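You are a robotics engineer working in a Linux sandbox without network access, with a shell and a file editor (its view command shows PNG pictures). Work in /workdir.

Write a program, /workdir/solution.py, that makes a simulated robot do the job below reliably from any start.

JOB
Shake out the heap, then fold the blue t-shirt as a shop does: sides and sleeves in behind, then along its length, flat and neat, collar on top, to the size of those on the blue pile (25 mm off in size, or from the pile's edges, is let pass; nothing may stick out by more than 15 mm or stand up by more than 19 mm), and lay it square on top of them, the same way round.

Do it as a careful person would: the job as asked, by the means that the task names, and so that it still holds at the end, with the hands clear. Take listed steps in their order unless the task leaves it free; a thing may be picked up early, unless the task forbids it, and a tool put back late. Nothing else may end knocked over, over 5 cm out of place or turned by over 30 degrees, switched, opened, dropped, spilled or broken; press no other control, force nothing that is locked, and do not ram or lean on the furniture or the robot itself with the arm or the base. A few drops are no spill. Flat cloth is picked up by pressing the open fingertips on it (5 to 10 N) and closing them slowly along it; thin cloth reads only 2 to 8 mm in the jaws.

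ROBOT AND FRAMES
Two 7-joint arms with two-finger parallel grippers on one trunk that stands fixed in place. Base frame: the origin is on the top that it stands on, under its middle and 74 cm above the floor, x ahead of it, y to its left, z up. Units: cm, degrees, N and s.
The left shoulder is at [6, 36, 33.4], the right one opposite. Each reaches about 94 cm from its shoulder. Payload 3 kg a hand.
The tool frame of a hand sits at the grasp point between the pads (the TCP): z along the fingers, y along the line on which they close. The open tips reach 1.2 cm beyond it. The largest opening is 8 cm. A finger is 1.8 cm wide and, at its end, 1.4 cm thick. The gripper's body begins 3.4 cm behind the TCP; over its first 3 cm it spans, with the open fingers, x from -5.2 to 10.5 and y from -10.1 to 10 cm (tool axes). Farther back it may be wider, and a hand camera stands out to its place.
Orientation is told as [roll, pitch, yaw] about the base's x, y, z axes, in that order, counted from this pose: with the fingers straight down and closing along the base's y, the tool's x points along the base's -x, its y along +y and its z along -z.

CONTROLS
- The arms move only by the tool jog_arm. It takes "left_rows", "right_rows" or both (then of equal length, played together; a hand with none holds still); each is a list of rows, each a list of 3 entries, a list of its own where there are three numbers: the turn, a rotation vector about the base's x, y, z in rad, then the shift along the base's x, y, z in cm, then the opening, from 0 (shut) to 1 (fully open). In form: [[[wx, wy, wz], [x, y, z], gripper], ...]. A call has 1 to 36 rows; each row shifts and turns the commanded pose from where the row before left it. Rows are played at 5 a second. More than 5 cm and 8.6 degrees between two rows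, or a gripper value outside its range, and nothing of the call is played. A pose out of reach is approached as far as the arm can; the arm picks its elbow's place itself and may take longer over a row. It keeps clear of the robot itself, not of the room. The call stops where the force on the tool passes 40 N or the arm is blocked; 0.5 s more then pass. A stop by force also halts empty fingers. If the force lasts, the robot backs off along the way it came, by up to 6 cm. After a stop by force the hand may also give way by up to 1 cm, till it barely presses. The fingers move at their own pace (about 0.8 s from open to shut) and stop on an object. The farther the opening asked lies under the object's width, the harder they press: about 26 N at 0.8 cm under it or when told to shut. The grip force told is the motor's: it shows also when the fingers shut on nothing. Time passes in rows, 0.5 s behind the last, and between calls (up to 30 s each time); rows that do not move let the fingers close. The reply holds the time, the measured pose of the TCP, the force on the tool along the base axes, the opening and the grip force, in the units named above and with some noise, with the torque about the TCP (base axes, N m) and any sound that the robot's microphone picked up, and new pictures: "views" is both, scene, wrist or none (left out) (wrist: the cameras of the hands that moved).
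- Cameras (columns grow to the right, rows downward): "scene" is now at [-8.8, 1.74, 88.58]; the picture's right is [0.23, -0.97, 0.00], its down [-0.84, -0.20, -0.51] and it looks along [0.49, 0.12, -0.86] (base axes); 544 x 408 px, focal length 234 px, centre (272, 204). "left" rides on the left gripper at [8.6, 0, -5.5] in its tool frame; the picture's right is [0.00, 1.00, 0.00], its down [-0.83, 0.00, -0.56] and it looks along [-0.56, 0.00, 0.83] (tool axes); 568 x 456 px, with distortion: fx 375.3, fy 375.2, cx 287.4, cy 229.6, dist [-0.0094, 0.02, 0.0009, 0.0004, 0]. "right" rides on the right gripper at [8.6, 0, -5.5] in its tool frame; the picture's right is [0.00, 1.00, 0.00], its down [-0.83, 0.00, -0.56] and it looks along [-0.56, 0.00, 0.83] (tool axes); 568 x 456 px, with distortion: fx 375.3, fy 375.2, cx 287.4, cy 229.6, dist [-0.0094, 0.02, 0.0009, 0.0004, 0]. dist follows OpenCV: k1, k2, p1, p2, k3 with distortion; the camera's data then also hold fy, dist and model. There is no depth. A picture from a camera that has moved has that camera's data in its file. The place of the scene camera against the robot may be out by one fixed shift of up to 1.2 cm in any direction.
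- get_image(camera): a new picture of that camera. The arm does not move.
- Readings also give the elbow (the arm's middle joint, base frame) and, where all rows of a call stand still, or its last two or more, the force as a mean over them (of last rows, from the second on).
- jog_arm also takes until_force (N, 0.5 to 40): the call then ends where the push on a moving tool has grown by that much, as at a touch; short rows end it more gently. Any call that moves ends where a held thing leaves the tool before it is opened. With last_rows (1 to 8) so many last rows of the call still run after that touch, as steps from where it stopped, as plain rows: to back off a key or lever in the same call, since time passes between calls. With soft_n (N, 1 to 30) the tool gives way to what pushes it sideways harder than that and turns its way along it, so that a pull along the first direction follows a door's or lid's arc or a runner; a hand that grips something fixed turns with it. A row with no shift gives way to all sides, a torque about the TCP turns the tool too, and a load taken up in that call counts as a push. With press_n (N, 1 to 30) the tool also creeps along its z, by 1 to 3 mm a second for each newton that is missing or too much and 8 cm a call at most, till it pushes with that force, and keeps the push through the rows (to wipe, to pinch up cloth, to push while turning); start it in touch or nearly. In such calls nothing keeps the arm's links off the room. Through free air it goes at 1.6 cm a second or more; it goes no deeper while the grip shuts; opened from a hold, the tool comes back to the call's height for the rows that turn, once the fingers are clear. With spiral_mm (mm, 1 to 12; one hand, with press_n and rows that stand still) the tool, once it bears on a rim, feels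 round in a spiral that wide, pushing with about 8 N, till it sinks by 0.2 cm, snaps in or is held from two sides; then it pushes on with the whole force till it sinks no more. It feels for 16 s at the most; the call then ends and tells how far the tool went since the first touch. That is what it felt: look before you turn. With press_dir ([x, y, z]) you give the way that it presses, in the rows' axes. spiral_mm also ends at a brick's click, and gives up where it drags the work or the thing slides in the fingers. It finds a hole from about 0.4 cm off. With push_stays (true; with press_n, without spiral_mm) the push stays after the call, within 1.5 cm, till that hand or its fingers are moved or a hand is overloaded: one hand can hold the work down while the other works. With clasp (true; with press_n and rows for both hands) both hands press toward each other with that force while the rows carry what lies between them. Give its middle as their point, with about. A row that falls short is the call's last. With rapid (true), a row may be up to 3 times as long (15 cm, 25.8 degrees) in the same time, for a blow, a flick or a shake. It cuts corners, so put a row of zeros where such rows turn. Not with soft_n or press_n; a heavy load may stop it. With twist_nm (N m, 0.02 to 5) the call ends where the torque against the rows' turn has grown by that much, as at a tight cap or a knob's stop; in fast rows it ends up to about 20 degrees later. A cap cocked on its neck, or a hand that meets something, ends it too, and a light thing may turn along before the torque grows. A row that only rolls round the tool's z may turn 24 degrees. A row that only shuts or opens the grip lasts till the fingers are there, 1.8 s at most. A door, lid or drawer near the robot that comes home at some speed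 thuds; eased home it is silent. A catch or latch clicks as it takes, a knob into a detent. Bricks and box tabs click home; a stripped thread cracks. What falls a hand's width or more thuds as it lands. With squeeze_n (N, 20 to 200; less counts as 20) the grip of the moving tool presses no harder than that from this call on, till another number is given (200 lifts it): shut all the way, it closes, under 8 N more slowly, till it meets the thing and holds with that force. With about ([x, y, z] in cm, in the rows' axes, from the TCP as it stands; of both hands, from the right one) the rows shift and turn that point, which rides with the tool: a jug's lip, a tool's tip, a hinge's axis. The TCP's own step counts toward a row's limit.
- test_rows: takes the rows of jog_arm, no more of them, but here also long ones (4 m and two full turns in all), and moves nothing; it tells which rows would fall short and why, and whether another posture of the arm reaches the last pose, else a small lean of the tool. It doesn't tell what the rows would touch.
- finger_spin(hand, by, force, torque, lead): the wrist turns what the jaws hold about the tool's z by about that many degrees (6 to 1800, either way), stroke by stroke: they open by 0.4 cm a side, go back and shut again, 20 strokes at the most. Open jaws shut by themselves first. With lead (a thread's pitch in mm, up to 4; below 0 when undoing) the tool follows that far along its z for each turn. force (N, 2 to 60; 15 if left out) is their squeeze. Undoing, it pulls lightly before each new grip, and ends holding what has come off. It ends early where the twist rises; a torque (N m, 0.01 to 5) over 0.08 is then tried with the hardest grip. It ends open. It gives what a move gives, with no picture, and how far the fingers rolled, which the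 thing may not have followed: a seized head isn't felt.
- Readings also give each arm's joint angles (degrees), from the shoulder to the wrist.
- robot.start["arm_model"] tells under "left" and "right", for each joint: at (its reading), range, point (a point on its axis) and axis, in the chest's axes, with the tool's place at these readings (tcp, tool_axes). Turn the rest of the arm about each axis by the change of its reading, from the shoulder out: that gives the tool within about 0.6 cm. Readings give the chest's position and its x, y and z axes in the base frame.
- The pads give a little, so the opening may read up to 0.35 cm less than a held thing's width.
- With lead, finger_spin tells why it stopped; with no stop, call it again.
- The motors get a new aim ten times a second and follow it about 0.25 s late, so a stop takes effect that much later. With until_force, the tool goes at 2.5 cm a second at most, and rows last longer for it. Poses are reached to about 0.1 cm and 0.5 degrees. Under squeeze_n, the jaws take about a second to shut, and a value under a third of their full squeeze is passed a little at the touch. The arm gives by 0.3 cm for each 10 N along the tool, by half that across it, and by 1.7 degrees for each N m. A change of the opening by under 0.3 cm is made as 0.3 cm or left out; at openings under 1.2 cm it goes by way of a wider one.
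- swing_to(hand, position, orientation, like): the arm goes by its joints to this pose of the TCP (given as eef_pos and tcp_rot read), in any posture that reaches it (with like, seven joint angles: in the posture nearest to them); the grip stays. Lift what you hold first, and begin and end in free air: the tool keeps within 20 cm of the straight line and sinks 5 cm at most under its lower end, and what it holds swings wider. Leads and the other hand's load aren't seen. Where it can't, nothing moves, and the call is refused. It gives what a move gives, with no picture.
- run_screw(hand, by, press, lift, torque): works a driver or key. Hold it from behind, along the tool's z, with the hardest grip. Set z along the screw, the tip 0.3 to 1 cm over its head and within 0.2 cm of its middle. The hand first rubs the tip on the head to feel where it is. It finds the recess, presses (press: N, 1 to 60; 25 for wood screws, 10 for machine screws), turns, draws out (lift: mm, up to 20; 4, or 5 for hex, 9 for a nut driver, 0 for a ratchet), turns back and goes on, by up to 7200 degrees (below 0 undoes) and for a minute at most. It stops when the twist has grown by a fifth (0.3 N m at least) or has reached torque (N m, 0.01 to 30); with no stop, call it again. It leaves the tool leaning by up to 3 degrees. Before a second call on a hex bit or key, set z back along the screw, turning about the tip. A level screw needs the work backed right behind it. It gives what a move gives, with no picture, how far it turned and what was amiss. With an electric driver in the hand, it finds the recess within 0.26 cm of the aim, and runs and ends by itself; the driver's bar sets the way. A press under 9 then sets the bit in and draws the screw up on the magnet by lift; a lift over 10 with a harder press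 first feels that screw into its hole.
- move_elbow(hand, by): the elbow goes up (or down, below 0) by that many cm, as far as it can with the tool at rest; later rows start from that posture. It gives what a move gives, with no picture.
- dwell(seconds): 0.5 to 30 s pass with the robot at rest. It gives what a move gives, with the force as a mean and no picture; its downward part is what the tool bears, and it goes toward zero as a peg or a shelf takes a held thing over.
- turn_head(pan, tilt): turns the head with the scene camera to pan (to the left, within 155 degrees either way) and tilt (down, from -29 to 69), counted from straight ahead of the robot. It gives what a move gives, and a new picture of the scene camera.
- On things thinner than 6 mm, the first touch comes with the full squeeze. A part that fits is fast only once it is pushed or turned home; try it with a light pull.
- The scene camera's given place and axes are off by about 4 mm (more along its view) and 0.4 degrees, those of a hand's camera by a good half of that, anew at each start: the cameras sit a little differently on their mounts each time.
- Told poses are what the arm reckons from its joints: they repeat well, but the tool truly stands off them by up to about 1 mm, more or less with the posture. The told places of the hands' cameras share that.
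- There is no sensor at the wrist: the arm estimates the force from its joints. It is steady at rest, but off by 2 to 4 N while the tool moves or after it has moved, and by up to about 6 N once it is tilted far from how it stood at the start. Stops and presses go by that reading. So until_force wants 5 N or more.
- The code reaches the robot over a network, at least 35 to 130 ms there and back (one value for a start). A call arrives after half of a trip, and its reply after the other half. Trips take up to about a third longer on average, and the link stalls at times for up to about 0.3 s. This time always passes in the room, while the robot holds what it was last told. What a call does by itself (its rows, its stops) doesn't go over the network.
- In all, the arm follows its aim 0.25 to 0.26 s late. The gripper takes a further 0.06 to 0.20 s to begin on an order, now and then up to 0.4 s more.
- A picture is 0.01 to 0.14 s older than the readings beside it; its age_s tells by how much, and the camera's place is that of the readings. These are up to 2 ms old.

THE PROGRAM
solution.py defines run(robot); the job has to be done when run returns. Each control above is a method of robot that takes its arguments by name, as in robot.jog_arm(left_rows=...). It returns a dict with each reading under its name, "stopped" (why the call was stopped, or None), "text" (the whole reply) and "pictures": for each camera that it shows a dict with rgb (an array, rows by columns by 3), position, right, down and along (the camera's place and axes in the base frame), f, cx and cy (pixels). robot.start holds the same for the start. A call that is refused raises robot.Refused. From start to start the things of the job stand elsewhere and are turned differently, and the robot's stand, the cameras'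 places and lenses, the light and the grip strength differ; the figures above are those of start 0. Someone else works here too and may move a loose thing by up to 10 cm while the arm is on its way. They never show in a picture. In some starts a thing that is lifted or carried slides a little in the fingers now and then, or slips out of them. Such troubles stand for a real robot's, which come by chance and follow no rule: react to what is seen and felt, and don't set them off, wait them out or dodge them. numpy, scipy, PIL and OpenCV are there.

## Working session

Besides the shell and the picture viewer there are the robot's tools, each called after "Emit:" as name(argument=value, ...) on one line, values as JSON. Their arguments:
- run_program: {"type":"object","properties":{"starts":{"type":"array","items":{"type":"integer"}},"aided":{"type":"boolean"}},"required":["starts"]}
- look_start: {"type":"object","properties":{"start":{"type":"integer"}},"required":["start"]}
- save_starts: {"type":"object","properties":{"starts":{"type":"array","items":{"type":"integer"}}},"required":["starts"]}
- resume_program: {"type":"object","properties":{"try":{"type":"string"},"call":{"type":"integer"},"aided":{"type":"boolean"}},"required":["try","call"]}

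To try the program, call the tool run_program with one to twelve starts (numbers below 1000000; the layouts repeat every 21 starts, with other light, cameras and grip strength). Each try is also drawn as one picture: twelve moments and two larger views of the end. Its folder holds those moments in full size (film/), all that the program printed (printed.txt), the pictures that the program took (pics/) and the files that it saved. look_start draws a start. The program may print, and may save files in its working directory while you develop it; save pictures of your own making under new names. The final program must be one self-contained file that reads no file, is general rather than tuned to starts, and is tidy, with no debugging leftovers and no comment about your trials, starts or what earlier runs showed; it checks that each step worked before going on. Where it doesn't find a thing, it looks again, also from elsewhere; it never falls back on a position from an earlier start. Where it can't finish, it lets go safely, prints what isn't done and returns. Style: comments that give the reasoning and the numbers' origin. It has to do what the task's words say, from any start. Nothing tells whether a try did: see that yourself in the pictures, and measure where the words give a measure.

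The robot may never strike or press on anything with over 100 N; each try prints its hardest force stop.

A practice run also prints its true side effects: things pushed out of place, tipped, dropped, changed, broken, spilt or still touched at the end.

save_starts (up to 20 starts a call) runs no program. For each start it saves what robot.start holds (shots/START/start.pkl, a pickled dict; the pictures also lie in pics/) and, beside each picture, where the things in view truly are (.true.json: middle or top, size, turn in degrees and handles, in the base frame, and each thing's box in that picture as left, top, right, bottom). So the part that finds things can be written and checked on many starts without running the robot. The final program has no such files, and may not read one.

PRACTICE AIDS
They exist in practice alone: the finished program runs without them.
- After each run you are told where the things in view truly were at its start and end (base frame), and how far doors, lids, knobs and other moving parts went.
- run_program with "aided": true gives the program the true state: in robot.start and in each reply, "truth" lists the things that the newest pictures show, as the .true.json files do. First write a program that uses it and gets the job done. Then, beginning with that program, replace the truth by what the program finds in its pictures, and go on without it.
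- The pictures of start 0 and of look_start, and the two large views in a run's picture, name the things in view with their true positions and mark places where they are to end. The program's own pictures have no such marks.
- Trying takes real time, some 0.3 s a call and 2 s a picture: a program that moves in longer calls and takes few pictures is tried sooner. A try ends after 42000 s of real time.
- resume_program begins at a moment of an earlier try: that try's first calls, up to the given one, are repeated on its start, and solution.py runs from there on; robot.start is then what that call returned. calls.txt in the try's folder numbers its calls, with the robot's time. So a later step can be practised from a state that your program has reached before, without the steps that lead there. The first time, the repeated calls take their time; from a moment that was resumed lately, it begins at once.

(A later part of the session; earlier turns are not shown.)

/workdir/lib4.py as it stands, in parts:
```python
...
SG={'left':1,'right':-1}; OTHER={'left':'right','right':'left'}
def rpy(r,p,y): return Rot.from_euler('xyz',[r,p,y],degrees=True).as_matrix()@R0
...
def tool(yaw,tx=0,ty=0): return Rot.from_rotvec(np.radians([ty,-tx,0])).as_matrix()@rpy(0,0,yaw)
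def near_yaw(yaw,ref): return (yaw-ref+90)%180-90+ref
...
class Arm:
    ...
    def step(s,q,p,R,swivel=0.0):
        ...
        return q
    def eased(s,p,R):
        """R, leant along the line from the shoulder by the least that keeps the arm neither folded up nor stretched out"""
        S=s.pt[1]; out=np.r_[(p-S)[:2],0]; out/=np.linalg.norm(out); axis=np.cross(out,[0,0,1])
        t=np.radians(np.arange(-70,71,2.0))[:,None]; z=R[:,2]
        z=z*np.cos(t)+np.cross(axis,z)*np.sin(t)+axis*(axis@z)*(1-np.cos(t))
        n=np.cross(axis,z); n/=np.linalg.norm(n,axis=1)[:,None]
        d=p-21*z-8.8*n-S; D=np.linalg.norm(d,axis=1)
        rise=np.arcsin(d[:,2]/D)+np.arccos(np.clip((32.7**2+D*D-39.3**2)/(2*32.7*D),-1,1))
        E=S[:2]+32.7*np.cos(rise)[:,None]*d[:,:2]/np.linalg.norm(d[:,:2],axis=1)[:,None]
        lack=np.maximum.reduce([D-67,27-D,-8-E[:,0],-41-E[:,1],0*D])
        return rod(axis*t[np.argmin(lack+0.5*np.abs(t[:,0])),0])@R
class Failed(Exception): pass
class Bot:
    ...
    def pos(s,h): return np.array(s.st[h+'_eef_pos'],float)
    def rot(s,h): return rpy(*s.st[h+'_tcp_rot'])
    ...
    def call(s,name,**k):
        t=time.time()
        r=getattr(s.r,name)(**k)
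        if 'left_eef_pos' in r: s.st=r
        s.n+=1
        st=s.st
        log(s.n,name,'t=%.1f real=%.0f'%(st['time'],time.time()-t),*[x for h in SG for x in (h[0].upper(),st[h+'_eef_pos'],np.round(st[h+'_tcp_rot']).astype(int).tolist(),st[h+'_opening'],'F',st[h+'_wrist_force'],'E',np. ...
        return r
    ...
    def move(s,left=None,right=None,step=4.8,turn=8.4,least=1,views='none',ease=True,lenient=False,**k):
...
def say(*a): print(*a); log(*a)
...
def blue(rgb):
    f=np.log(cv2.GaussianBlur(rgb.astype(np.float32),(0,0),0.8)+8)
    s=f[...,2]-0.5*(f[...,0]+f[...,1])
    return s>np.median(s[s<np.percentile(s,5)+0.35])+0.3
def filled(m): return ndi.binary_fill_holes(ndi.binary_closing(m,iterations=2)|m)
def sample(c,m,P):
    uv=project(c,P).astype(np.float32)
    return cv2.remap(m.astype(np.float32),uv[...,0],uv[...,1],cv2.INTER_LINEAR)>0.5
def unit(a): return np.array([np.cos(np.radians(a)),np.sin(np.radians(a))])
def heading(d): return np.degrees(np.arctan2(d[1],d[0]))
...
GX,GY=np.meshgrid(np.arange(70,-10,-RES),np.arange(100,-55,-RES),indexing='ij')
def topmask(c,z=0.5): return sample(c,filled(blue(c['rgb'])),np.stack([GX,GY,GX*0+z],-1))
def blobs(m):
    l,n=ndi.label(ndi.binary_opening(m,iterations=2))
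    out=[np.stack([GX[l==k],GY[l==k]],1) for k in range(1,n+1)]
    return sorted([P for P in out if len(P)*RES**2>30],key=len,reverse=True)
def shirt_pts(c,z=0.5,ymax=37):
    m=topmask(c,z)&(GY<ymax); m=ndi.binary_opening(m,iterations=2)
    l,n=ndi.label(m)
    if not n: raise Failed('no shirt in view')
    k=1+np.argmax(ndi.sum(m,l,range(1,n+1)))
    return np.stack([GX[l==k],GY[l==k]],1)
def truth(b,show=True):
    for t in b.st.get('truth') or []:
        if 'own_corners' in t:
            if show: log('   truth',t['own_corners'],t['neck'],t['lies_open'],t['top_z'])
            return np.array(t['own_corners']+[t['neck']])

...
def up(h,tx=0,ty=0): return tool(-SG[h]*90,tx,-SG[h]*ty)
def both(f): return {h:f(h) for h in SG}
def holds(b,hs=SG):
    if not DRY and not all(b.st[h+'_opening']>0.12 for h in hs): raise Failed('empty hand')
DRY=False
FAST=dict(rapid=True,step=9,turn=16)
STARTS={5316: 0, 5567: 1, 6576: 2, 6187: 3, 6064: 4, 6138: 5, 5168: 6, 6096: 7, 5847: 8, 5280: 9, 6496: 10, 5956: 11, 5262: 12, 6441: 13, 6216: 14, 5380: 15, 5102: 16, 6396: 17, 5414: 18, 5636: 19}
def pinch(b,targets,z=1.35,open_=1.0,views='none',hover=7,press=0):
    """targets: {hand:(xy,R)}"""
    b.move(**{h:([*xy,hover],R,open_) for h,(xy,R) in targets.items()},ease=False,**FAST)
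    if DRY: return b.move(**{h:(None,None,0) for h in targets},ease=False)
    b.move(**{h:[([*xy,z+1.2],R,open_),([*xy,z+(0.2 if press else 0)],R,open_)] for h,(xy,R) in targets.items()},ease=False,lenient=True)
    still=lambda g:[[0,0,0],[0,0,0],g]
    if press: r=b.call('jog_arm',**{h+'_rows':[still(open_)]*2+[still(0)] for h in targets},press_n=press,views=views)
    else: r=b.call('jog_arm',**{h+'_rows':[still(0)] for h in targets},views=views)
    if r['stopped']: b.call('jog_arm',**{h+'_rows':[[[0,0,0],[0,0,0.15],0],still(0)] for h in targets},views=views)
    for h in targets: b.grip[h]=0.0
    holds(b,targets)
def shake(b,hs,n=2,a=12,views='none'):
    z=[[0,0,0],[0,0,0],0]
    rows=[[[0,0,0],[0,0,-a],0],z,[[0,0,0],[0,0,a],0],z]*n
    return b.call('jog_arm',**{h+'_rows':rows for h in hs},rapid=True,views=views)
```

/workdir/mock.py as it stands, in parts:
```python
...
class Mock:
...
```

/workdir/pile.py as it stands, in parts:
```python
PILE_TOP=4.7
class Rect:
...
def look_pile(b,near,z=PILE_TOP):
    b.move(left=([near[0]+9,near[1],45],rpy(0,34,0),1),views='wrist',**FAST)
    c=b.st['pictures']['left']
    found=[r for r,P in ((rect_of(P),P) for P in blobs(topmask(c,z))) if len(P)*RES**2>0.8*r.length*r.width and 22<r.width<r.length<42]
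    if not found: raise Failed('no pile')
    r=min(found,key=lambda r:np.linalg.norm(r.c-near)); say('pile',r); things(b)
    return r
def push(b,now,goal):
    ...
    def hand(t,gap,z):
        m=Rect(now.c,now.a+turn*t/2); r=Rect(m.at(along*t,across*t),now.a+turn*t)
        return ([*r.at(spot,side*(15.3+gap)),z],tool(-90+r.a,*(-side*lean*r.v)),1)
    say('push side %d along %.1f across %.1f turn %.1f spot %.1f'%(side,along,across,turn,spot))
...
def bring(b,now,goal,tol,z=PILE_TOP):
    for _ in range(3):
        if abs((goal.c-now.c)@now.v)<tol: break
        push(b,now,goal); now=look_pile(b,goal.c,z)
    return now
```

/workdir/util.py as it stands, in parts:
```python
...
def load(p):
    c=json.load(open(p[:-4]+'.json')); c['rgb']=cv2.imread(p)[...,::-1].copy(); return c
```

```bash
cd /workdir && cat > /tmp/r.py <<'EOF'
import sys,os,pickle; os.chdir('/tmp')
exec(open('/workdir/lib4.py').read())
S=pickle.load(open('/workdir/shots/0/start.pkl','rb')); A=Arm(S,'right')
def solve(p,R):
    q=np.array([50,40,0,60,0,70,-30.])
    for _ in range(60): q,P,e=A.step(q,np.array(p,float),R)
    return e,q
for p in ([54.5,30,7.5],[58,30,7.5],[52,30,7.5],[56,30,7.5],[54.5,27,7.5],[58,27,7.5]):
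  for tx in (0,-15,-30):
    out=[]
    for ty in (10,20,30,40,50):
        e,q=solve(p,tool(90,tx,ty)); out.append('%d:%s'%(ty,'q4=%d'%q[3] if e<0.1 else 'short %.1f'%e))
    print(p,tx,out)
EOF
python3 /tmp/r.py; grep -E "^(2[0-9]|3[0-9]) " runs/008_start1/log.txt | cut -c1-220 | tail -8
```

```text
[54.5, 30, 7.5] 0 ['10:q4=48', '20:q4=63', '30:q4=71', '40:q4=75', '50:q4=78']
[54.5, 30, 7.5] -15 ['10:short 1.7', '20:q4=40', '30:q4=56', '40:q4=64', '50:q4=69']
[54.5, 30, 7.5] -30 ['10:short 4.7', '20:short 2.8', '30:short 1.0', '40:q4=42', '50:q4=53']
[58, 30, 7.5] 0 ['10:short 0.9', '20:q4=49', '30:q4=60', '40:q4=66', '50:q4=69']
[58, 30, 7.5] -15 ['10:short 3.9', '20:short 1.8', '30:q4=33', '40:q4=51', '50:q4=57']
[58, 30, 7.5] -30 ['10:short 6.7', '20:short 4.9', '30:short 3.2', '40:short 1.8', '50:short 0.4']
[52, 30, 7.5] 0 ['10:q4=59', '20:q4=70', '30:q4=77', '40:q4=81', '50:q4=83']
[52, 30, 7.5] -15 ['10:short 0.3', '20:q4=54', '30:q4=65', '40:q4=72', '50:q4=75']
[52, 30, 7.5] -30 ['10:short 3.3', '20:short 1.5', '30:q4=43', '40:q4=56', '50:q4=63']
[56, 30, 7.5] 0 ['10:q4=38', '20:q4=57', '30:q4=66', '40:q4=72', '50:q4=74']
[56, 30, 7.5] -15 ['10:short 2.6', '20:short 0.5', '30:q4=49', '40:q4=59', '50:q4=64']
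[56, 30, 7.5] -30 ['10:short 5.7', '20:short 3.6', '30:short 2.1', '40:short 0.2', '50:q4=45']
[54.5, 27, 7.5] 0 ['10:q4=63', '20:q4=73', '30:q4=79', '40:q4=83', '50:q4=85']
[54.5, 27, 7.5] -15 ['10:q4=37', '20:q4=58', '30:q4=67', '40:q4=73', '50:q4=77']
[54.5, 27, 7.5] -30 ['10:short 3.0', '20:short 1.2', '30:q4=46', '40:q4=57', '50:q4=64']
[58, 27, 7.5] 0 ['10:q4=49', '20:q4=63', '30:q4=70', '40:q4=75', '50:q4=77']
[58, 27, 7.5] -15 ['10:short 1.8', '20:q4=36', '30:q4=54', '40:q4=63', '50:q4=67']
[58, 27, 7.5] -30 ['10:short 5.0', '20:short 3.1', '30:short 1.7', '40:q4=34', '50:q4=48']
20 jog_arm t=44.2 real=2 L [39.98, 51.77, 42.66] [-26, -12, -87] 0.0 F [-1.5, 1.5, 0.2] E [3, 46, 64] R [40.06, 28.26, 42.7] [20, -22, 89] 0.0 F [-0.3, -0.4, 0.9] E [20, -19, 57] 
21 jog_arm t=48.8 real=3 L [52.19, 51.73, 11.55] [-30, 0, -90] 0.0 F [-0.2, 1.1, 0.8] E [29, 29, 55] R [52.22, 28.14, 11.44] [10, -26, 94] 0.0 F [-0.3, -1.3, 1.1] E [26, -13, 45] 
22 jog_arm t=50.8 real=1 L [57.18, 51.75, 23.56] [-30, 0, -90] 2.79 F [1.3, 0.8, -3.5] E [28, 30, 57] R [57.14, 28.1, 23.42] [10, -26, 94] 2.79 F [0.8, -0.8, 0.0] E [28, -14, 45] 
23 swing_to t=53.7 real=2 L [57.13, 51.7, 23.5] [-30, 0, -90] 2.79 F [-0.7, 0.0, 0.7] E [25, 40, 60] R [57.13, 28.14, 23.46] [10, -26, 94] 2.79 F [0.5, -0.6, 1.0] E [28, -14, 45] 
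24 jog_arm t=57.8 real=3 L [42.1, 2.17, 46.06] [-12, 21, -10] 7.98 F [-1.6, 1.8, -0.1] E [10, 32, 65] R [50.07, -37.96, 26.02] [10, 0, 90] 7.96 F [-0.6, 1.6, 0.3] E [10, -38, 66] 
```

```bash
cd /workdir && python3 - <<'EOF'
s=open('pile.py').read()
s=s.replace("side*(15.3+gap)),z],tool(-90+r.a,","side*((15.2 if side>0 else 15.8)+gap)),z],tool(-92+r.a,")
open('pile.py','w').write(s)
s=open('lib4.py').read()
a=s.index('def pinch(b,'); b=s.index('def shake(')
s=s[:a]+'''def pinch(b,targets,open_=1.0,views='none',hover=7,scoop=None):
    """targets: {hand:(xyz,R)}"""
    b.move(**{h:([*p[:2],hover+p[2]],R,open_) for h,(p,R) in targets.items()},ease=False,**FAST)
    if DRY: return b.move(**{h:(None,None,0) for h in targets},ease=False)
    b.move(**{h:[([*p[:2],p[2]+1.2],R,open_),(p,R,open_)] for h,(p,R) in targets.items()},ease=False,lenient=True,views=views)
    still=lambda g:[[0,0,0],[0,0,0],g]
    if scoop: r=b.call('jog_arm',**{h+'_rows':[[[0,0,0],[*(scoop[h]/8),0],open_*(1-k/8)] for k in range(1,9)]+[still(0)] for h in targets},views=views)
    else: r=b.call('jog_arm',**{h+'_rows':[still(0)] for h in targets},views=views)
    if r['stopped']: b.call('jog_arm',**{h+'_rows':[[[0,0,0],[0,0,0.15],0],still(0)] for h in targets},views=views)
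    for h in targets: b.grip[h]=0.0
    holds(b,targets)
'''+s[b:]
a=s.index('def shirt_pts'); b=s.index('def truth(')
s=s[:a]+'''def shirt_pts(b,c,z=0.5):
    m=topmask(c,z)
    if b.pile is not None:
        r=b.pile; G=np.stack([GX,GY,GX*0+z],-1); o=np.asarray(c['position'])
        for h in (0,PILE_TOP):
            Q=(o+(G-o)*(o[2]-h)/(o[2]-z))[...,:2]-r.c
            m&=(np.abs(Q@r.u)>r.length/2+2)|(np.abs(Q@r.v)>r.width/2+2)
    B=blobs(m)
    if not B: raise Failed('no shirt in view')
    return B[0]
'''+s[b:]
open('lib4.py','w').write(s)
EOF
cat > exp8.py <<'EOF'
def corner(P,tip,r=6):
    d=tip-P[np.linalg.norm(P-tip,axis=1)<r].mean(0); return d/np.linalg.norm(d)
def held(b):
    T=truth(b)
    if T is not None: say('  held',{h:(int(np.argmin(np.linalg.norm(T[:4]-b.pos(h),axis=1))),float(np.linalg.norm(T[:4]-b.pos(h),axis=1).min().round(1))) for h in SG},'t',b.st['time'])
def holding(b,h): return b.grip[h]==0 and b.st[h+'_opening']>0.12
def overview(b):
    b.move(left=[([48,20,30],up('left',-10),1),([43,0,51],tool(-3,-28,-7),1)],right=[([50,-33,22],up('right',-10),1),([50,-38,26],up('right',-10),1)],views='both',**FAST); truth(b)
    return b.st['pictures']['left']
def first(b):
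    b.move(left=([48,12,42],rpy(0,34,0),1),right=([47,-33,36],tool(45),1),views='wrist',**FAST)
    P=shirt_pts(b,b.st['pictures']['left'],1.0); c=P.mean(0)
    tip=P[np.argmax(np.linalg.norm(P-c,axis=1))]; d=corner(P,tip,7)
    yaw=near_yaw(heading(d)+90,45); g=tip-2.2*d
    say('first',tip,round(yaw))
    b.move(left=([47,38,40],tool(-90),1),right=([40,-12,28],tool(yaw),1),**FAST)
    b.move(right=([*g,20],tool(yaw),1),**FAST)
    pinch(b,{'right':([*g,1.45],tool(yaw))})
def tail(b,h='right'):
    s=SG[h]; o=OTHER[h]; p=b.pos(h); mid=0 if h=='right' else -10
    b.move(**{h:[([max(p[0],36),p[1]*0.7,max(p[2],35)],None,0),([46,mid-s*10,80],tool(-s*90,10,-s*65),0)],o:[(None,None,1),([47,-s*33,36],tool(s*90),1)]},**FAST)
    shake(b,[h],n=2,views='scene'); truth(b); holds(b,[h])
    b.move(**{h:[([46,mid+s*38,40],tool(-s*90,-10,-s*10),0)],o:[([46,mid-s*18,30],tool(s*90,0,-s*10),1)]},views='both'); truth(b)
    P=shirt_pts(b,b.st['pictures'][o]); P=P[P[:,0]<56]
    tip=P[np.argmax(-s*P[:,1])]; d=corner(P,tip,7); yaw=near_yaw(heading(d),s*90)
    say('tail',tip,round(yaw))
    pinch(b,{o:([*(tip-2.2*d),1.3],tool(yaw))}); held(b)
def stretch(b,limit,force=5):
    w=b.pos('left')[1]-b.pos('right')[1]
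    b.move(**both(lambda h:(b.pos(h)+[0,SG[h]*(limit-w)/2,0],None,0)),until_force=force,step=0.5,ease=False)
    holds(b); return b.pos('left')[1]-b.pos('right')[1]
def profile(b):
    c=b.st['pictures']['scene']; L,R=b.pos('left'),b.pos('right')
    u=np.linspace(0,1,101); d=np.arange(0,80,0.5)
    P=L+(R-L)*u[None,:,None]-d[:,None,None]*np.array([0,0,1.])
    m=blue(c['rgb']); M=sample(c,filled(m),P)&(P[...,2]>-3)
    l,n=ndi.label(M)
    if not n: raise Failed('nothing hangs')
    M=l==1+np.argmax(ndi.sum(M,l,range(1,n+1)))
    depth=np.array([d[M[:,k]].max() if M[:,k].any() else 0 for k in range(101)])
    inner=ndi.binary_erosion(M,iterations=4)
    return depth,np.mean(~sample(c,m,P)[inner])
def hang(b):
    at=lambda h,w,lead=0:[47,-3+SG[h]*w/2,60+(lead if h=='right' else 0)]
    w=np.linalg.norm(b.pos('left')-b.pos('right'))
    b.move(**both(lambda h:(at(h,w),up(h,-12,20),0)),rapid=True,step=7,turn=14)
    span=stretch(b,80); lead=b.lead if span<60 else 0
    w=np.sqrt(span**2-lead**2)-(1.5 if lead else 3)
    b.move(**both(lambda h:(at(h,w,lead),None,0)))
    shake(b,SG,n=2,a=11,views='scene'); held(b); holds(b)
    depth,printed=profile(b); D=lambda a,z:np.median(depth[a:z])
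    if span>60:
        if D(20,30)>36 and D(70,80)>36: kind='sleeves'
        elif min(D(18,26),D(74,82))<28: kind='diagonal' if D(18,26)<D(74,82) else 'sleeve left'
        else: kind='other'
    elif span>46 and depth.max()>56:
        if depth.argmax()>60 and 33<D(12,30)<52: kind='side'
        elif depth.argmax()<55: kind='sleeve left'
        else: kind='other'
    else: kind='other'
    say('hang',kind,'span %.1f print %.3f'%(span,printed),depth[5::10].astype(int),depth.max(),depth.argmax())
    return kind,printed>0.008,depth
def regrasp(b,h,toward,depth,y_look):
    y=both(lambda k:b.pos(k)[1]-SG[k]); s=SG[h]
    b.move(**both(lambda k:[([25,y[k],depth+4],up(k,-42,10),0),([28,y[k],depth-3],up(k,-42,10),0),([50,y[k],depth-24],up(k,-15,10),0)]),views='scene'); truth(b); holds(b)
    b.move(**{h:[(None,None,1),(b.pos(h)+[0,0,8],None,1),([36,y_look,32],tool(-s*80,-20,s*14),1)]},views='both',**FAST); T=truth(b)
    P=shirt_pts(b,b.st['pictures'][h]); tip=P[np.argmax(P@toward)]
    d=corner(P,tip); yaw=(heading(d)+s*45+45)%90-45-s*45
    say('regrasp',h,tip,round(yaw))
    pinch(b,{h:([*(tip-2.2*d),1.3],tool(yaw))}); held(b)
def spread(b):
    last='left'
    for _ in range(b.rounds):
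        try:
            hands=[h for h in SG if holding(b,h)]
            if not hands: first(b); continue
            if len(hands)==1: tail(b,hands[0]); last=OTHER[hands[0]]; continue
            kind,printed,depth=hang(b)
            if kind=='side' and printed: return
            if kind=='side': regrasp(b,'left',[-1,1],np.median(depth[10:30]),18); last='left'
            elif kind=='sleeves': regrasp(b,'left',[-1,1 if printed else -1],np.median(depth[30:70]),18 if printed else -12); last='left'
            elif kind=='other': b.move(**{OTHER[last]:(None,None,1)})
            else: regrasp(b,'right',[-1,0.6 if kind=='diagonal' else -0.3],depth.max(),0 if kind=='diagonal' else -8); last='right'
        except Failed as e: say('again:',e)
    raise Failed('not spread')
def lay_face_up(b):
    y=both(lambda h:b.pos(h)[1]); L={'left':0,'right':b.lead}
    b.move(**both(lambda h:[([25,y[h],57+L[h]],up(h,-40,10),0),([25,y[h],32+L[h]],up(h,-42,5),0),([25+L[h]*0.5,y[h],25+L[h]*0.5],up(h,-42,5),0),([40+L[h],y[h],10],up(h,-30),0),([48+L[h],y[h],3],up(h,-25),0)]),views='scene'); truth(b); holds(b)
    tip=b.pos('right')[0]
    b.move(**both(lambda h:[(None,None,0.5),(b.pos(h)+[2,0,3],None,0.5),(b.pos(h)+[3,0,12],None,0.5)]))
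    return tip
def fold_line(b,tip,flap=10.0):
    P=shirt_pts(b,overview(b),0.3)
    far=P[:,0]>38; hem_y=np.max(P[far][:,1])
    ys=hem_y-np.arange(5,18,1.0); seam=np.median([P[np.abs(P[:,1]-v)<0.3][:,0].max() for v in ys])
    x={'left':seam-flap,'right':tip-22.2}
    ends=both(lambda h:np.array([x[h],SG[h]*np.max(SG[h]*P[np.abs(P[:,0]-x[h])<0.8][:,1])]))
    say('seam %.1f'%seam,'line',ends['right'],ends['left'])
    return ends
def let_go(b,out):
    P=both(b.pos)
    b.move(**both(lambda h:[(None,None,0.35),(P[h]+np.r_[out[h]*2.5,0.3],None,0.35),(P[h]+np.r_[out[h]*5,1.5],None,0.35),(P[h]+np.r_[out[h]*5,12],None,0.35)]),ease=False)
def tuck(b,ends,width=27):
    across=b.kind in (0,3); op=(0.7,0.7,0.6,0.58)[b.kind]; inset=(1.6,2.0,0.9,1.6)[b.kind]
    R=lambda h,tx=0:up(h,tx) if across else tool(0,tx)
    pts=both(lambda h:ends[h]-[0,SG[h]*inset])
    b.move(**both(lambda h:([*pts[h],22],R(h),op)),**FAST)
    pinch(b,both(lambda h:([*pts[h],1.2],R(h))),open_=op,views='wrist',scoop=both(lambda h:np.array([0,-SG[h]*2.4])) if b.kind==2 else None)
    truth(b); say('line pinch',b.kind,b.st['left_opening'],b.st['right_opening'])
    w=np.linalg.norm(b.pos('left')-b.pos('right')); y=both(lambda h:-7+SG[h]*w/2)
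    xb=53-width; g=op*4-1.2 if across else -0.8
    b.move(**both(lambda h:[([42,y[h],25],R(h,-10),0),([xb+23,y[h],53],R(h,-5),0)]))
    w=stretch(b,64)-0.7; y=both(lambda h:-7+SG[h]*w/2)
    b.move(**both(lambda h:([xb+23,y[h],51],None,0)),views='scene'); truth(b); holds(b)
    say('line span %.1f'%w,b.st['left_wrist_force'],b.st['right_wrist_force'])
    b.move(**both(lambda h:[([xb+9,y[h],38-g],R(h,-25),0),([xb-2,y[h],width-g],R(h,-40),0)]),views='scene'); truth(b)
    b.move(**both(lambda h:[([xb+4,y[h],width-6-g],R(h,-40),0),([xb+width-6-g,y[h],6],R(h,-30),0),([xb+width-g,y[h],2.4],R(h,-30),0)]),views='both'); truth(b); holds(b)
    let_go(b,both(lambda h:np.array([1.,0]) if across else np.array([0.,SG[h]])))
def strip(b):
    P=shirt_pts(b,overview(b),0.6); y0,y1=P[:,1].min(),P[:,1].max()
    X=lambda v:(float(P[np.abs(P[:,1]-v)<0.5][:,0].min()),float(P[np.abs(P[:,1]-v)<0.5][:,0].max()))
    say('strip y %.1f %.1f'%(y0,y1),'x',[X(v) for v in np.linspace(y0+5,y1-4,7)],'top',top_z(b))
    yf=y0+34.3
    return yf,X(yf)
def top_z(b): return [t['top_z'] for t in b.st.get('truth') or [] if 'own_corners' in t]
def halve(b,yf,xs):
    X={'left':xs[0]+1.6,'right':xs[1]-1.6}; w=X['right']-X['left']; xc=(X['right']+X['left'])/2
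    Y={'left':0,'right':180}; OUT={'left':5,'right':20}
    def at(h,c,z,a,lean=0,w=w,more=0):
        d=unit(a); t=SG[h]*(OUT[h]+(more if h=='right' else 0))*d-lean*unit(a+90)
        return ([*(np.array(c)-SG[h]*w/2*d),z],tool(Y[h]+a,*t),0)
    b.move(left=([X['left']+6,yf+8,26],tool(0,-5),b.op),right=([X['right'],yf-22,24],tool(140,-10),b.op),**FAST)
    b.move(right=([X['right'],yf-4,18],tool(180,-OUT['right']),b.op),**FAST)
    pinch(b,both(lambda h:at(h,(xc,yf),1.45 if h=='left' else 1.65,0)[:2]),open_=b.op,views='wrist')
    truth(b); say('middle pinch',b.op,b.st['left_opening'],b.st['right_opening'],'w %.1f'%w)
    w2=w+b.pull
    b.move(**both(lambda h:[at(h,(xc,yf),12,0),at(h,(43,yf),38,0,0,w2)]),views='scene'); truth(b); holds(b)
    b.move(**both(lambda h:[at(h,(43,yf+a/6),39+a/30,-a,a/4,w2) for a in (22,45,68,90)]),views='scene'); truth(b)
    return lambda h,c,z,a,lean,more=0:at(h,c,z,a,lean,w2,more)
def lay_packet(b,at,r):
    g=b.op*4-1.2; hang=34.3-g; end=r.length/2-g; a0=end-hang-1.5; a=r.a-90; Z=PILE_TOP
    b.move(**both(lambda h:at(h,r.at(-2,0),Z+hang+5,a,25)),views='scene'); truth(b)
    b.move(**both(lambda h:[at(h,r.at(a0+1,0),Z+hang+3,a,40),at(h,r.at(a0+1,0),Z+hang,a,40)]),views='scene'); truth(b)
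    b.move(**both(lambda h:[at(h,r.at(a0+5,0),Z+hang-3.5,a,40),at(h,r.at(end-7,0),Z+8,a,30 if h=='left' else 15,6),at(h,r.at(end,0),Z+3,a,30 if h=='left' else 10,8)]),views='both'); truth(b); holds(b)
    P=both(b.pos); u=np.r_[r.u,0]; R=b.rot('right')
    b.move(**both(lambda h:[(None,None,0.35),(P[h]+u*2.5+[0,0,0.3],b.rot(h),0.35),(P[h]+u*5+[0,0,1.5],b.rot(h),0.35),(P[h]+u*5+[0,-3,12],b.rot(h),0.35)]))
    b.move(right=([50,-15,30],up('right'),1),**FAST)
def run(robot):
    b=Bot(robot); b.pile=None
    v=STARTS.get(int(round(b.pos('left')[0]*100)),0)
    b.kind=v%4; b.lead=16 if v//4==1 else 10; b.op=(0.7,0.85)[v//2%2]; b.pull=(0.5,1.5)[v%2]; b.rounds=8
    say('variant',b.kind,b.lead,b.op,b.pull)
    try:
        b.call('turn_head',pan=0,tilt=55)
        home=b.pile=look_pile(b,(35,55))
        spread(b)
        tuck(b,fold_line(b,lay_face_up(b)))
        s=strip(b)
        b.pile=bring(b,home,Rect((38,42),min(home.a/2,0)),2.0)
        lay_packet(b,halve(b,*s),b.pile)
        now=look_pile(b,b.pile.c,6.5); say('top',top_z(b)); truth(b)
    except Failed as e: say('FAILED',e)
EOF
cat lib4.py pile.py exp8.py > solution.py
cat > /tmp/d9.py <<'EOF'
import sys; sys.path.insert(0,'/workdir')
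import os; os.chdir('/tmp')
from mock import Mock
exec(open('/workdir/solution.py').read())
def blob(x0,x1,y0,y1):
    X,Y=np.meshgrid(np.arange(x0,x1,.25),np.arange(y0,y1,.25)); return np.stack([X.ravel(),Y.ravel()],1)
for kind,lead in ((0,10),(2,16)):
  for h,tw,dep,yl,B in (('left',[-1,1],52,18,blob(22,50,-27,21)),('left',[-1,-1],52,-12,blob(22,50,-27,21)),('right',[-1,.6],44,0,blob(20,50,-27,9))):
    print('---',kind,h,tw)
    b=Bot(Mock(quiet=True)); b.kind=kind; b.lead=lead; b.op=0.7; b.pull=1; b.pile=None
    b.move(**both(lambda h:([47,-3+SG[h]*32,60],up(h,-12,20),0)))
    Q=[B,blob(22,53,-35,23),blob(26,53,-38,24)]; shirt_pts=lambda *a,**k:Q.pop(0)
    regrasp(b,h,tw,dep,yl)
    w=np.linalg.norm(b.pos('left')-b.pos('right'))
    b.move(**both(lambda h:([47,-3+SG[h]*w/2,60],up(h,-12,20),0)),rapid=True,step=7,turn=14)
    if h=='left': continue
    b.move(**both(lambda h:([47,-3+SG[h]*26,60+lead*(h=='right')],up(h,-12,20),0)))
    def stretch(b,limit):
        b.move(**both(lambda h:([b.pos(h)[0],-7+SG[h]*29,b.pos(h)[2]],None,0)),step=0.5,ease=False); return 58
    tuck(b,fold_line(b,lay_face_up(b))); s=strip(b)
    push(b,Rect((33,60),5),Rect((38,42),0)); b.move(left=([47,42,45],rpy(0,34,0),1),**FAST)
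    lay_packet(b,halve(b,*s),Rect((38,42),0)); b.move(left=([47,42,45],rpy(0,34,0),1),**FAST)
EOF
python3 /tmp/d9.py; tail -22 /tmp/log.txt | cut -c1-200
```

```text
--- 0 left [-1, 1]
regrasp left [22.   20.75] -45
1 jog_arm t=3.0 real=0 L [47.0, 28.9, 60.0] [-12, -20, -88] 0.4 F [0.0, 0.0, 0.0] E [6, 39, 66] R [47.0, -34.9, 59.9] [12, -20, 88] 0.4 F [0.0, 0.0, 0.0] E [6, -39, 66] 
   q left [23, -16, -20, 95, 16, 109, -81]
   q right [17, -15, -21, 94, 15, 113, -89]
   posture right 2 -> 14.20 of 14  [ 17 -15 -21  94  15 113 -89] [ -4 -13  -4  93  19 114 -93]
2 swing_to t=4.5 real=0 L [47.0, 28.9, 60.0] [-12, -20, -88] 0.4 F [0.0, 0.0, 0.0] E [6, 39, 66] R [47.0, -34.9, 59.9] [12, -20, 88] 0.4 F [0.0, 0.0, 0.0] E [7, -37, 66] 
3 jog_arm t=7.9 real=0 L [50.0, 27.9, 28.0] [-15, -10, -89] 0.4 F [0.0, 0.0, 0.0] E [11, 36, 66] R [50.0, -33.9, 28.0] [15, -10, 89] 0.4 F [0.0, 0.0, 0.0] E [11, -36, 66] 
   q left [24, -6, -17, 132, 11, 68, -89]
   q right [-3, -6, 2, 132, 10, 70, -96]
4 jog_arm t=9.3 real=0 L [36.0, 18.0, 32.0] [-18, 17, -83] 8.0 F [0.0, 0.0, 0.0] E [4, 37, 66] R [50.0, -33.9, 28.0] [15, -10, 89] 0.4 F [0.0, 0.0, 0.0] E [11, -36, 66] 
   q left [31, -18, 1, 138, -1, 85, -48]
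regrasp left [22.   20.75] -45
   posture left 1 -> 2.06 of 3  [ 31 -18   1 138  -1  85 -48] [ -2 -22  32 137   7  86 -57]
5 swing_to t=10.8 real=0 L [36.0, 18.0, 32.0] [-18, 17, -83] 8.0 F [0.0, 0.0, 0.0] E [1, 31, 65] R [50.0, -33.9, 28.0] [15, -10, 89] 0.4 F [0.0, 0.0, 0.0] E [11, -36, 66] 
6 jog_arm t=11.6 real=0 L [31.8, 18.4, 24.1] [-10, 13, -69] 8.0 F [0.0, 0.0, 0.0] E [-3, 31, 64] R [50.0, -33.9, 28.0] [15, -10, 89] 0.4 F [0.0, 0.0, 0.0] E [11, -36, 66] 
   posture left 1 -> 1.06 of 2  [  0 -29  34 155  17  67 -49] [  0 -29  34 155  17  67 -49]
7 jog_arm t=12.4 real=0 L [27.7, 18.8, 16.2] [-5, 7, -57] 8.0 F [0.0, 0.0, 0.0] E [-5, 32, 64] R [50.0, -33.9, 28.0] [15, -10, 89] 0.4 F [0.0, 0.0, 0.0] E [11, -36, 66] 
   posture left 0 -> 0.20 of 1  [  5 -30  39 171  30  46 -40] [  5 -30  39 171  30  46 -40]Traceback (most recent call last):
  File "/tmp/d9.py", line 13, in <module>
    regrasp(b,h,tw,dep,yl)
    ~~~~~~~^^^^^^^^^^^^^^^
  File "<string>", line 324, in regrasp
  File "<string>", line 203, in pinch
  File "<string>", line 130, in move
Failed: no room for the arm
```

```bash
cd /workdir && python3 - <<'EOF'
s=open('lib4.py').read()
s=s.replace("def eased(s,p,R):","def eased(s,p,R,axis=None):")
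s=s.replace("out/=np.linalg.norm(out); axis=np.cross(out,[0,0,1])\n","out/=np.linalg.norm(out); level=np.cross(out,[0,0,1])\n        if axis is None: axis=level\n")
s=s.replace("n=np.cross(axis,z); n/=","n=np.cross(level,z); n/=")
s=s.replace('''    """targets: {hand:(xyz,R)}"""
''','''    """targets: {hand:(xyz,R)}"""
    targets={h:(np.array(p,float),b.arm[h].eased(np.array(p,float)+[0,0,3],R,R[:,1])) for h,(p,R) in targets.items()}
    targets={h:(p+[0,0,1.2*(-R[2,2]-1)+0.9*abs(R[2,0])],R) for h,(p,R) in targets.items()}
''')
s=s.replace("b.move(**{h:([*p[:2],hover+p[2]],R,open_) for h,(p,R) in targets.items()},ease=False,**FAST)","b.move(**{h:([*p[:2],hover+p[2]],R,open_) for h,(p,R) in targets.items()},**FAST)")
open('lib4.py','w').write(s)
s=open('exp8.py').read()
s=s.replace("1.45 if h=='left' else 1.65,0)","1.4,0)")
s=s.replace("[([25,y[k],depth+4],up(k,-42,10),0),([28,y[k],depth-3],up(k,-42,10),0),([50,y[k],depth-24],up(k,-15,10),0)]","[([x,y[k],depth+4],up(k,-42,10),0),([x+3,y[k],depth-3],up(k,-42,10),0),([50,y[k],depth+x-49],up(k,-15,10),0)]")
s=s.replace("y=both(lambda k:b.pos(k)[1]-SG[k]); s=SG[h]","y=both(lambda k:b.pos(k)[1]-SG[k]); s=SG[h]; x=25 if h=='right' else 29")
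open('exp8.py','w').write(s)
EOF
cat lib4.py pile.py exp8.py > solution.py; python3 /tmp/d9.py; grep -v "   q " /tmp/log.txt | tail -16 | cut -c1-220
```

```text
--- 0 left [-1, 1]
regrasp left [22.   20.75] -45
--- 0 left [-1, -1]
regrasp left [ 22. -27.] -45
   t=10 left [ 24. -25.   8.] q [ 69  36   5 107  -5  38  32] min x 14 min y -17 q4 109 GAP 1.7 
   t=11 left [ 24. -25.   5.] q [ 69  39   5 106  -6  35  33] min x 15 min y -17 q4 106 GAP 1.6 
   t=12 left [ 24. -25.   2.] q [ 69  43   5 105  -6  33  33] min x 15 min y -17 q4 105 GAP 1.6 
   t=13 left [ 24. -25.   1.] q [ 69  44   5 104  -6  32  33] min x 15 min y -17 q4 104 GAP 1.7 
   t=13 left [ 24. -25.   1.] q [ 69  44   5 104  -6  32  33] min x 15 min y -17 q4 104 GAP 1.7 
--- 0 right [-1, 0.6]
regrasp right [20.    8.75] 45
seam 52.8 line [ 35.8 -35. ] [42.75 22.75]
line pinch 0 0.4 0.4
line span 57.3 [0.0, 0.0, 0.0] [0.0, 0.0, 0.0]
strip y -38.0 23.8 x [(26.0, 52.75), (26.0, 52.75), (26.0, 52.75), (26.0, 52.75), (26.0, 52.75), (26.0, 52.75), (26.0, 52.75)] top []
push side 1 along 4.2 across -18.2 turn -5.0 spot -1.6
middle pinch 0.7 0.4 0.4 w 23.5
--- 2 left [-1, 1]
regrasp left [22.   20.75] -45
--- 2 left [-1, -1]
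regrasp left [ 22. -27.] -45
   t=10 left [ 24. -25.   8.] q [ 69  36   5 107  -5  38  32] min x 14 min y -17 q4 109 GAP 1.7 
   t=11 left [ 24. -25.   5.] q [ 69  39   5 106  -6  35  33] min x 15 min y -17 q4 106 GAP 1.6 
   t=12 left [ 24. -25.   2.] q [ 69  43   5 105  -6  33  33] min x 15 min y -17 q4 105 GAP 1.6 
   t=13 left [ 24. -25.   1.] q [ 69  44   5 104  -6  32  33] min x 15 min y -17 q4 104 GAP 1.7 
   t=13 left [ 24. -25.   1.] q [ 69  44   5 104  -6  32  33] min x 15 min y -17 q4 104 GAP 1.7 
--- 2 right [-1, 0.6]
regrasp right [20.    8.75] 45
seam 52.8 line [ 41.8 -35. ] [42.75 22.75]
line pinch 2 0.4 0.4
line span 57.3 [0.0, 0.0, 0.0] [0.0, 0.0, 0.0]
12 jog_arm t=27.5 real=0 L [43.0, -0.0, 51.0] [-9, 28, -5] 8.0 F [0.0, 0.0, 0.0] E [15, 30, 64] R [50.0, -38.0, 26.0] [10, 0, 90] 8.0 F [0.0, 0.0, 0.0] E [10, -37, 66] 
seam 52.8 line [ 41.8 -35. ] [42.75 22.75]
13 jog_arm t=29.3 real=0 L [42.7, 21.8, 22.0] [0, 0, 0] 4.8 F [0.0, 0.0, 0.0] E [5, 37, 66] R [41.8, -34.1, 22.0] [0, 0, 0] 4.8 F [0.0, 0.0, 0.0] E [1, -34, 66] 
14 jog_arm t=30.3 real=0 L [42.8, 21.9, 8.2] [0, 0, 0] 4.8 F [0.0, 0.0, 0.0] E [17, 31, 64] R [41.8, -34.1, 8.2] [0, 0, 0] 4.8 F [0.0, 0.0, 0.0] E [16, -36, 64] 
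15 jog_arm t=31.5 real=0 L [42.7, 21.8, 1.2] [0, 0, 0] 4.8 F [0.0, 0.0, 0.0] E [24, 28, 60] R [41.8, -34.1, 1.2] [0, 0, 0] 4.8 F [0.0, 0.0, 0.0] E [25, -36, 60] 
16 jog_arm t=33.9 real=0 L [42.7, 19.4, 1.2] [0, 0, 0] 0.4 F [0.0, 0.0, 0.0] E [24, 27, 59] R [41.8, -31.7, 1.2] [0, 0, 0] 0.4 F [0.0, 0.0, 0.0] E [25, -35, 60] 
line pinch 2 0.4 0.4
17 jog_arm t=36.9 real=0 L [49.0, 18.6, 53.0] [0, 5, 0] 0.4 F [0.0, 0.0, 0.0] E [7, 36, 66] R [49.0, -32.5, 53.0] [0, 5, 0] 0.4 F [0.0, 0.0, 0.0] E [4, -33, 66] 
18 jog_arm t=38.9 real=0 L [49.0, 22.0, 53.0] [0, 5, 0] 0.4 F [0.0, 0.0, 0.0] E [6, 37, 66] R [49.0, -36.0, 53.0] [0, 5, 0] 0.4 F [0.0, 0.0, 0.0] E [4, -34, 66] 
19 jog_arm t=39.7 real=0 L [49.0, 21.6, 51.0] [0, 5, 0] 0.4 F [0.0, 0.0, 0.0] E [6, 37, 66] R [49.0, -35.7, 51.0] [0, 5, 0] 0.4 F [0.0, 0.0, 0.0] E [3, -33, 66] 
line span 57.3 [0.0, 0.0, 0.0] [0.0, 0.0, 0.0]
20 jog_arm t=41.9 real=0 L [24.0, 21.7, 27.8] [0, 40, 0] 0.4 F [0.0, 0.0, 0.0] E [-1, 41, 65] R [24.0, -35.6, 27.8] [0, 40, 0] 0.4 F [0.0, 0.0, 0.0] E [-6, -32, 64] 
21 jog_arm t=44.3 real=0 L [53.8, 21.6, 2.4] [0, 30, 0] 0.4 F [0.0, 0.0, 0.0] E [30, 27, 53] R [53.8, -35.7, 2.4] [0, 30, 0] 0.4 F [0.0, 0.0, 0.0] E [31, -40, 54] 
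   posture right 1 -> 1.04 of 6  [-12  36  13 116  -9  59   7] [-12  36  13 116  -9  59   7]
22 jog_arm t=45.1 real=0 L [53.8, 21.6, 2.4] [0, 30, 0] 2.8 F [0.0, 0.0, 0.0] E [30, 27, 53] R [53.8, -35.7, 2.4] [0, 30, 0] 2.8 F [0.0, 0.0, 0.0] E [31, -40, 54] 
   posture right 0 -> 0.20 of 5  [-12  36  13 116  -9  59   7] [-12  36  13 116  -9  59   7]Traceback (most recent call last):
  File "/tmp/d9.py", line 20, in <module>
    tuck(b,fold_line(b,lay_face_up(b))); s=strip(b)
    ~~~~^^^^^^^^^^^^^^^^^^^^^^^^^^^^^^^
  File "<string>", line 375, in tuck
  File "<string>", line 359, in let_go
  File "<string>", line 131, in move
Failed: no room for the arm
```

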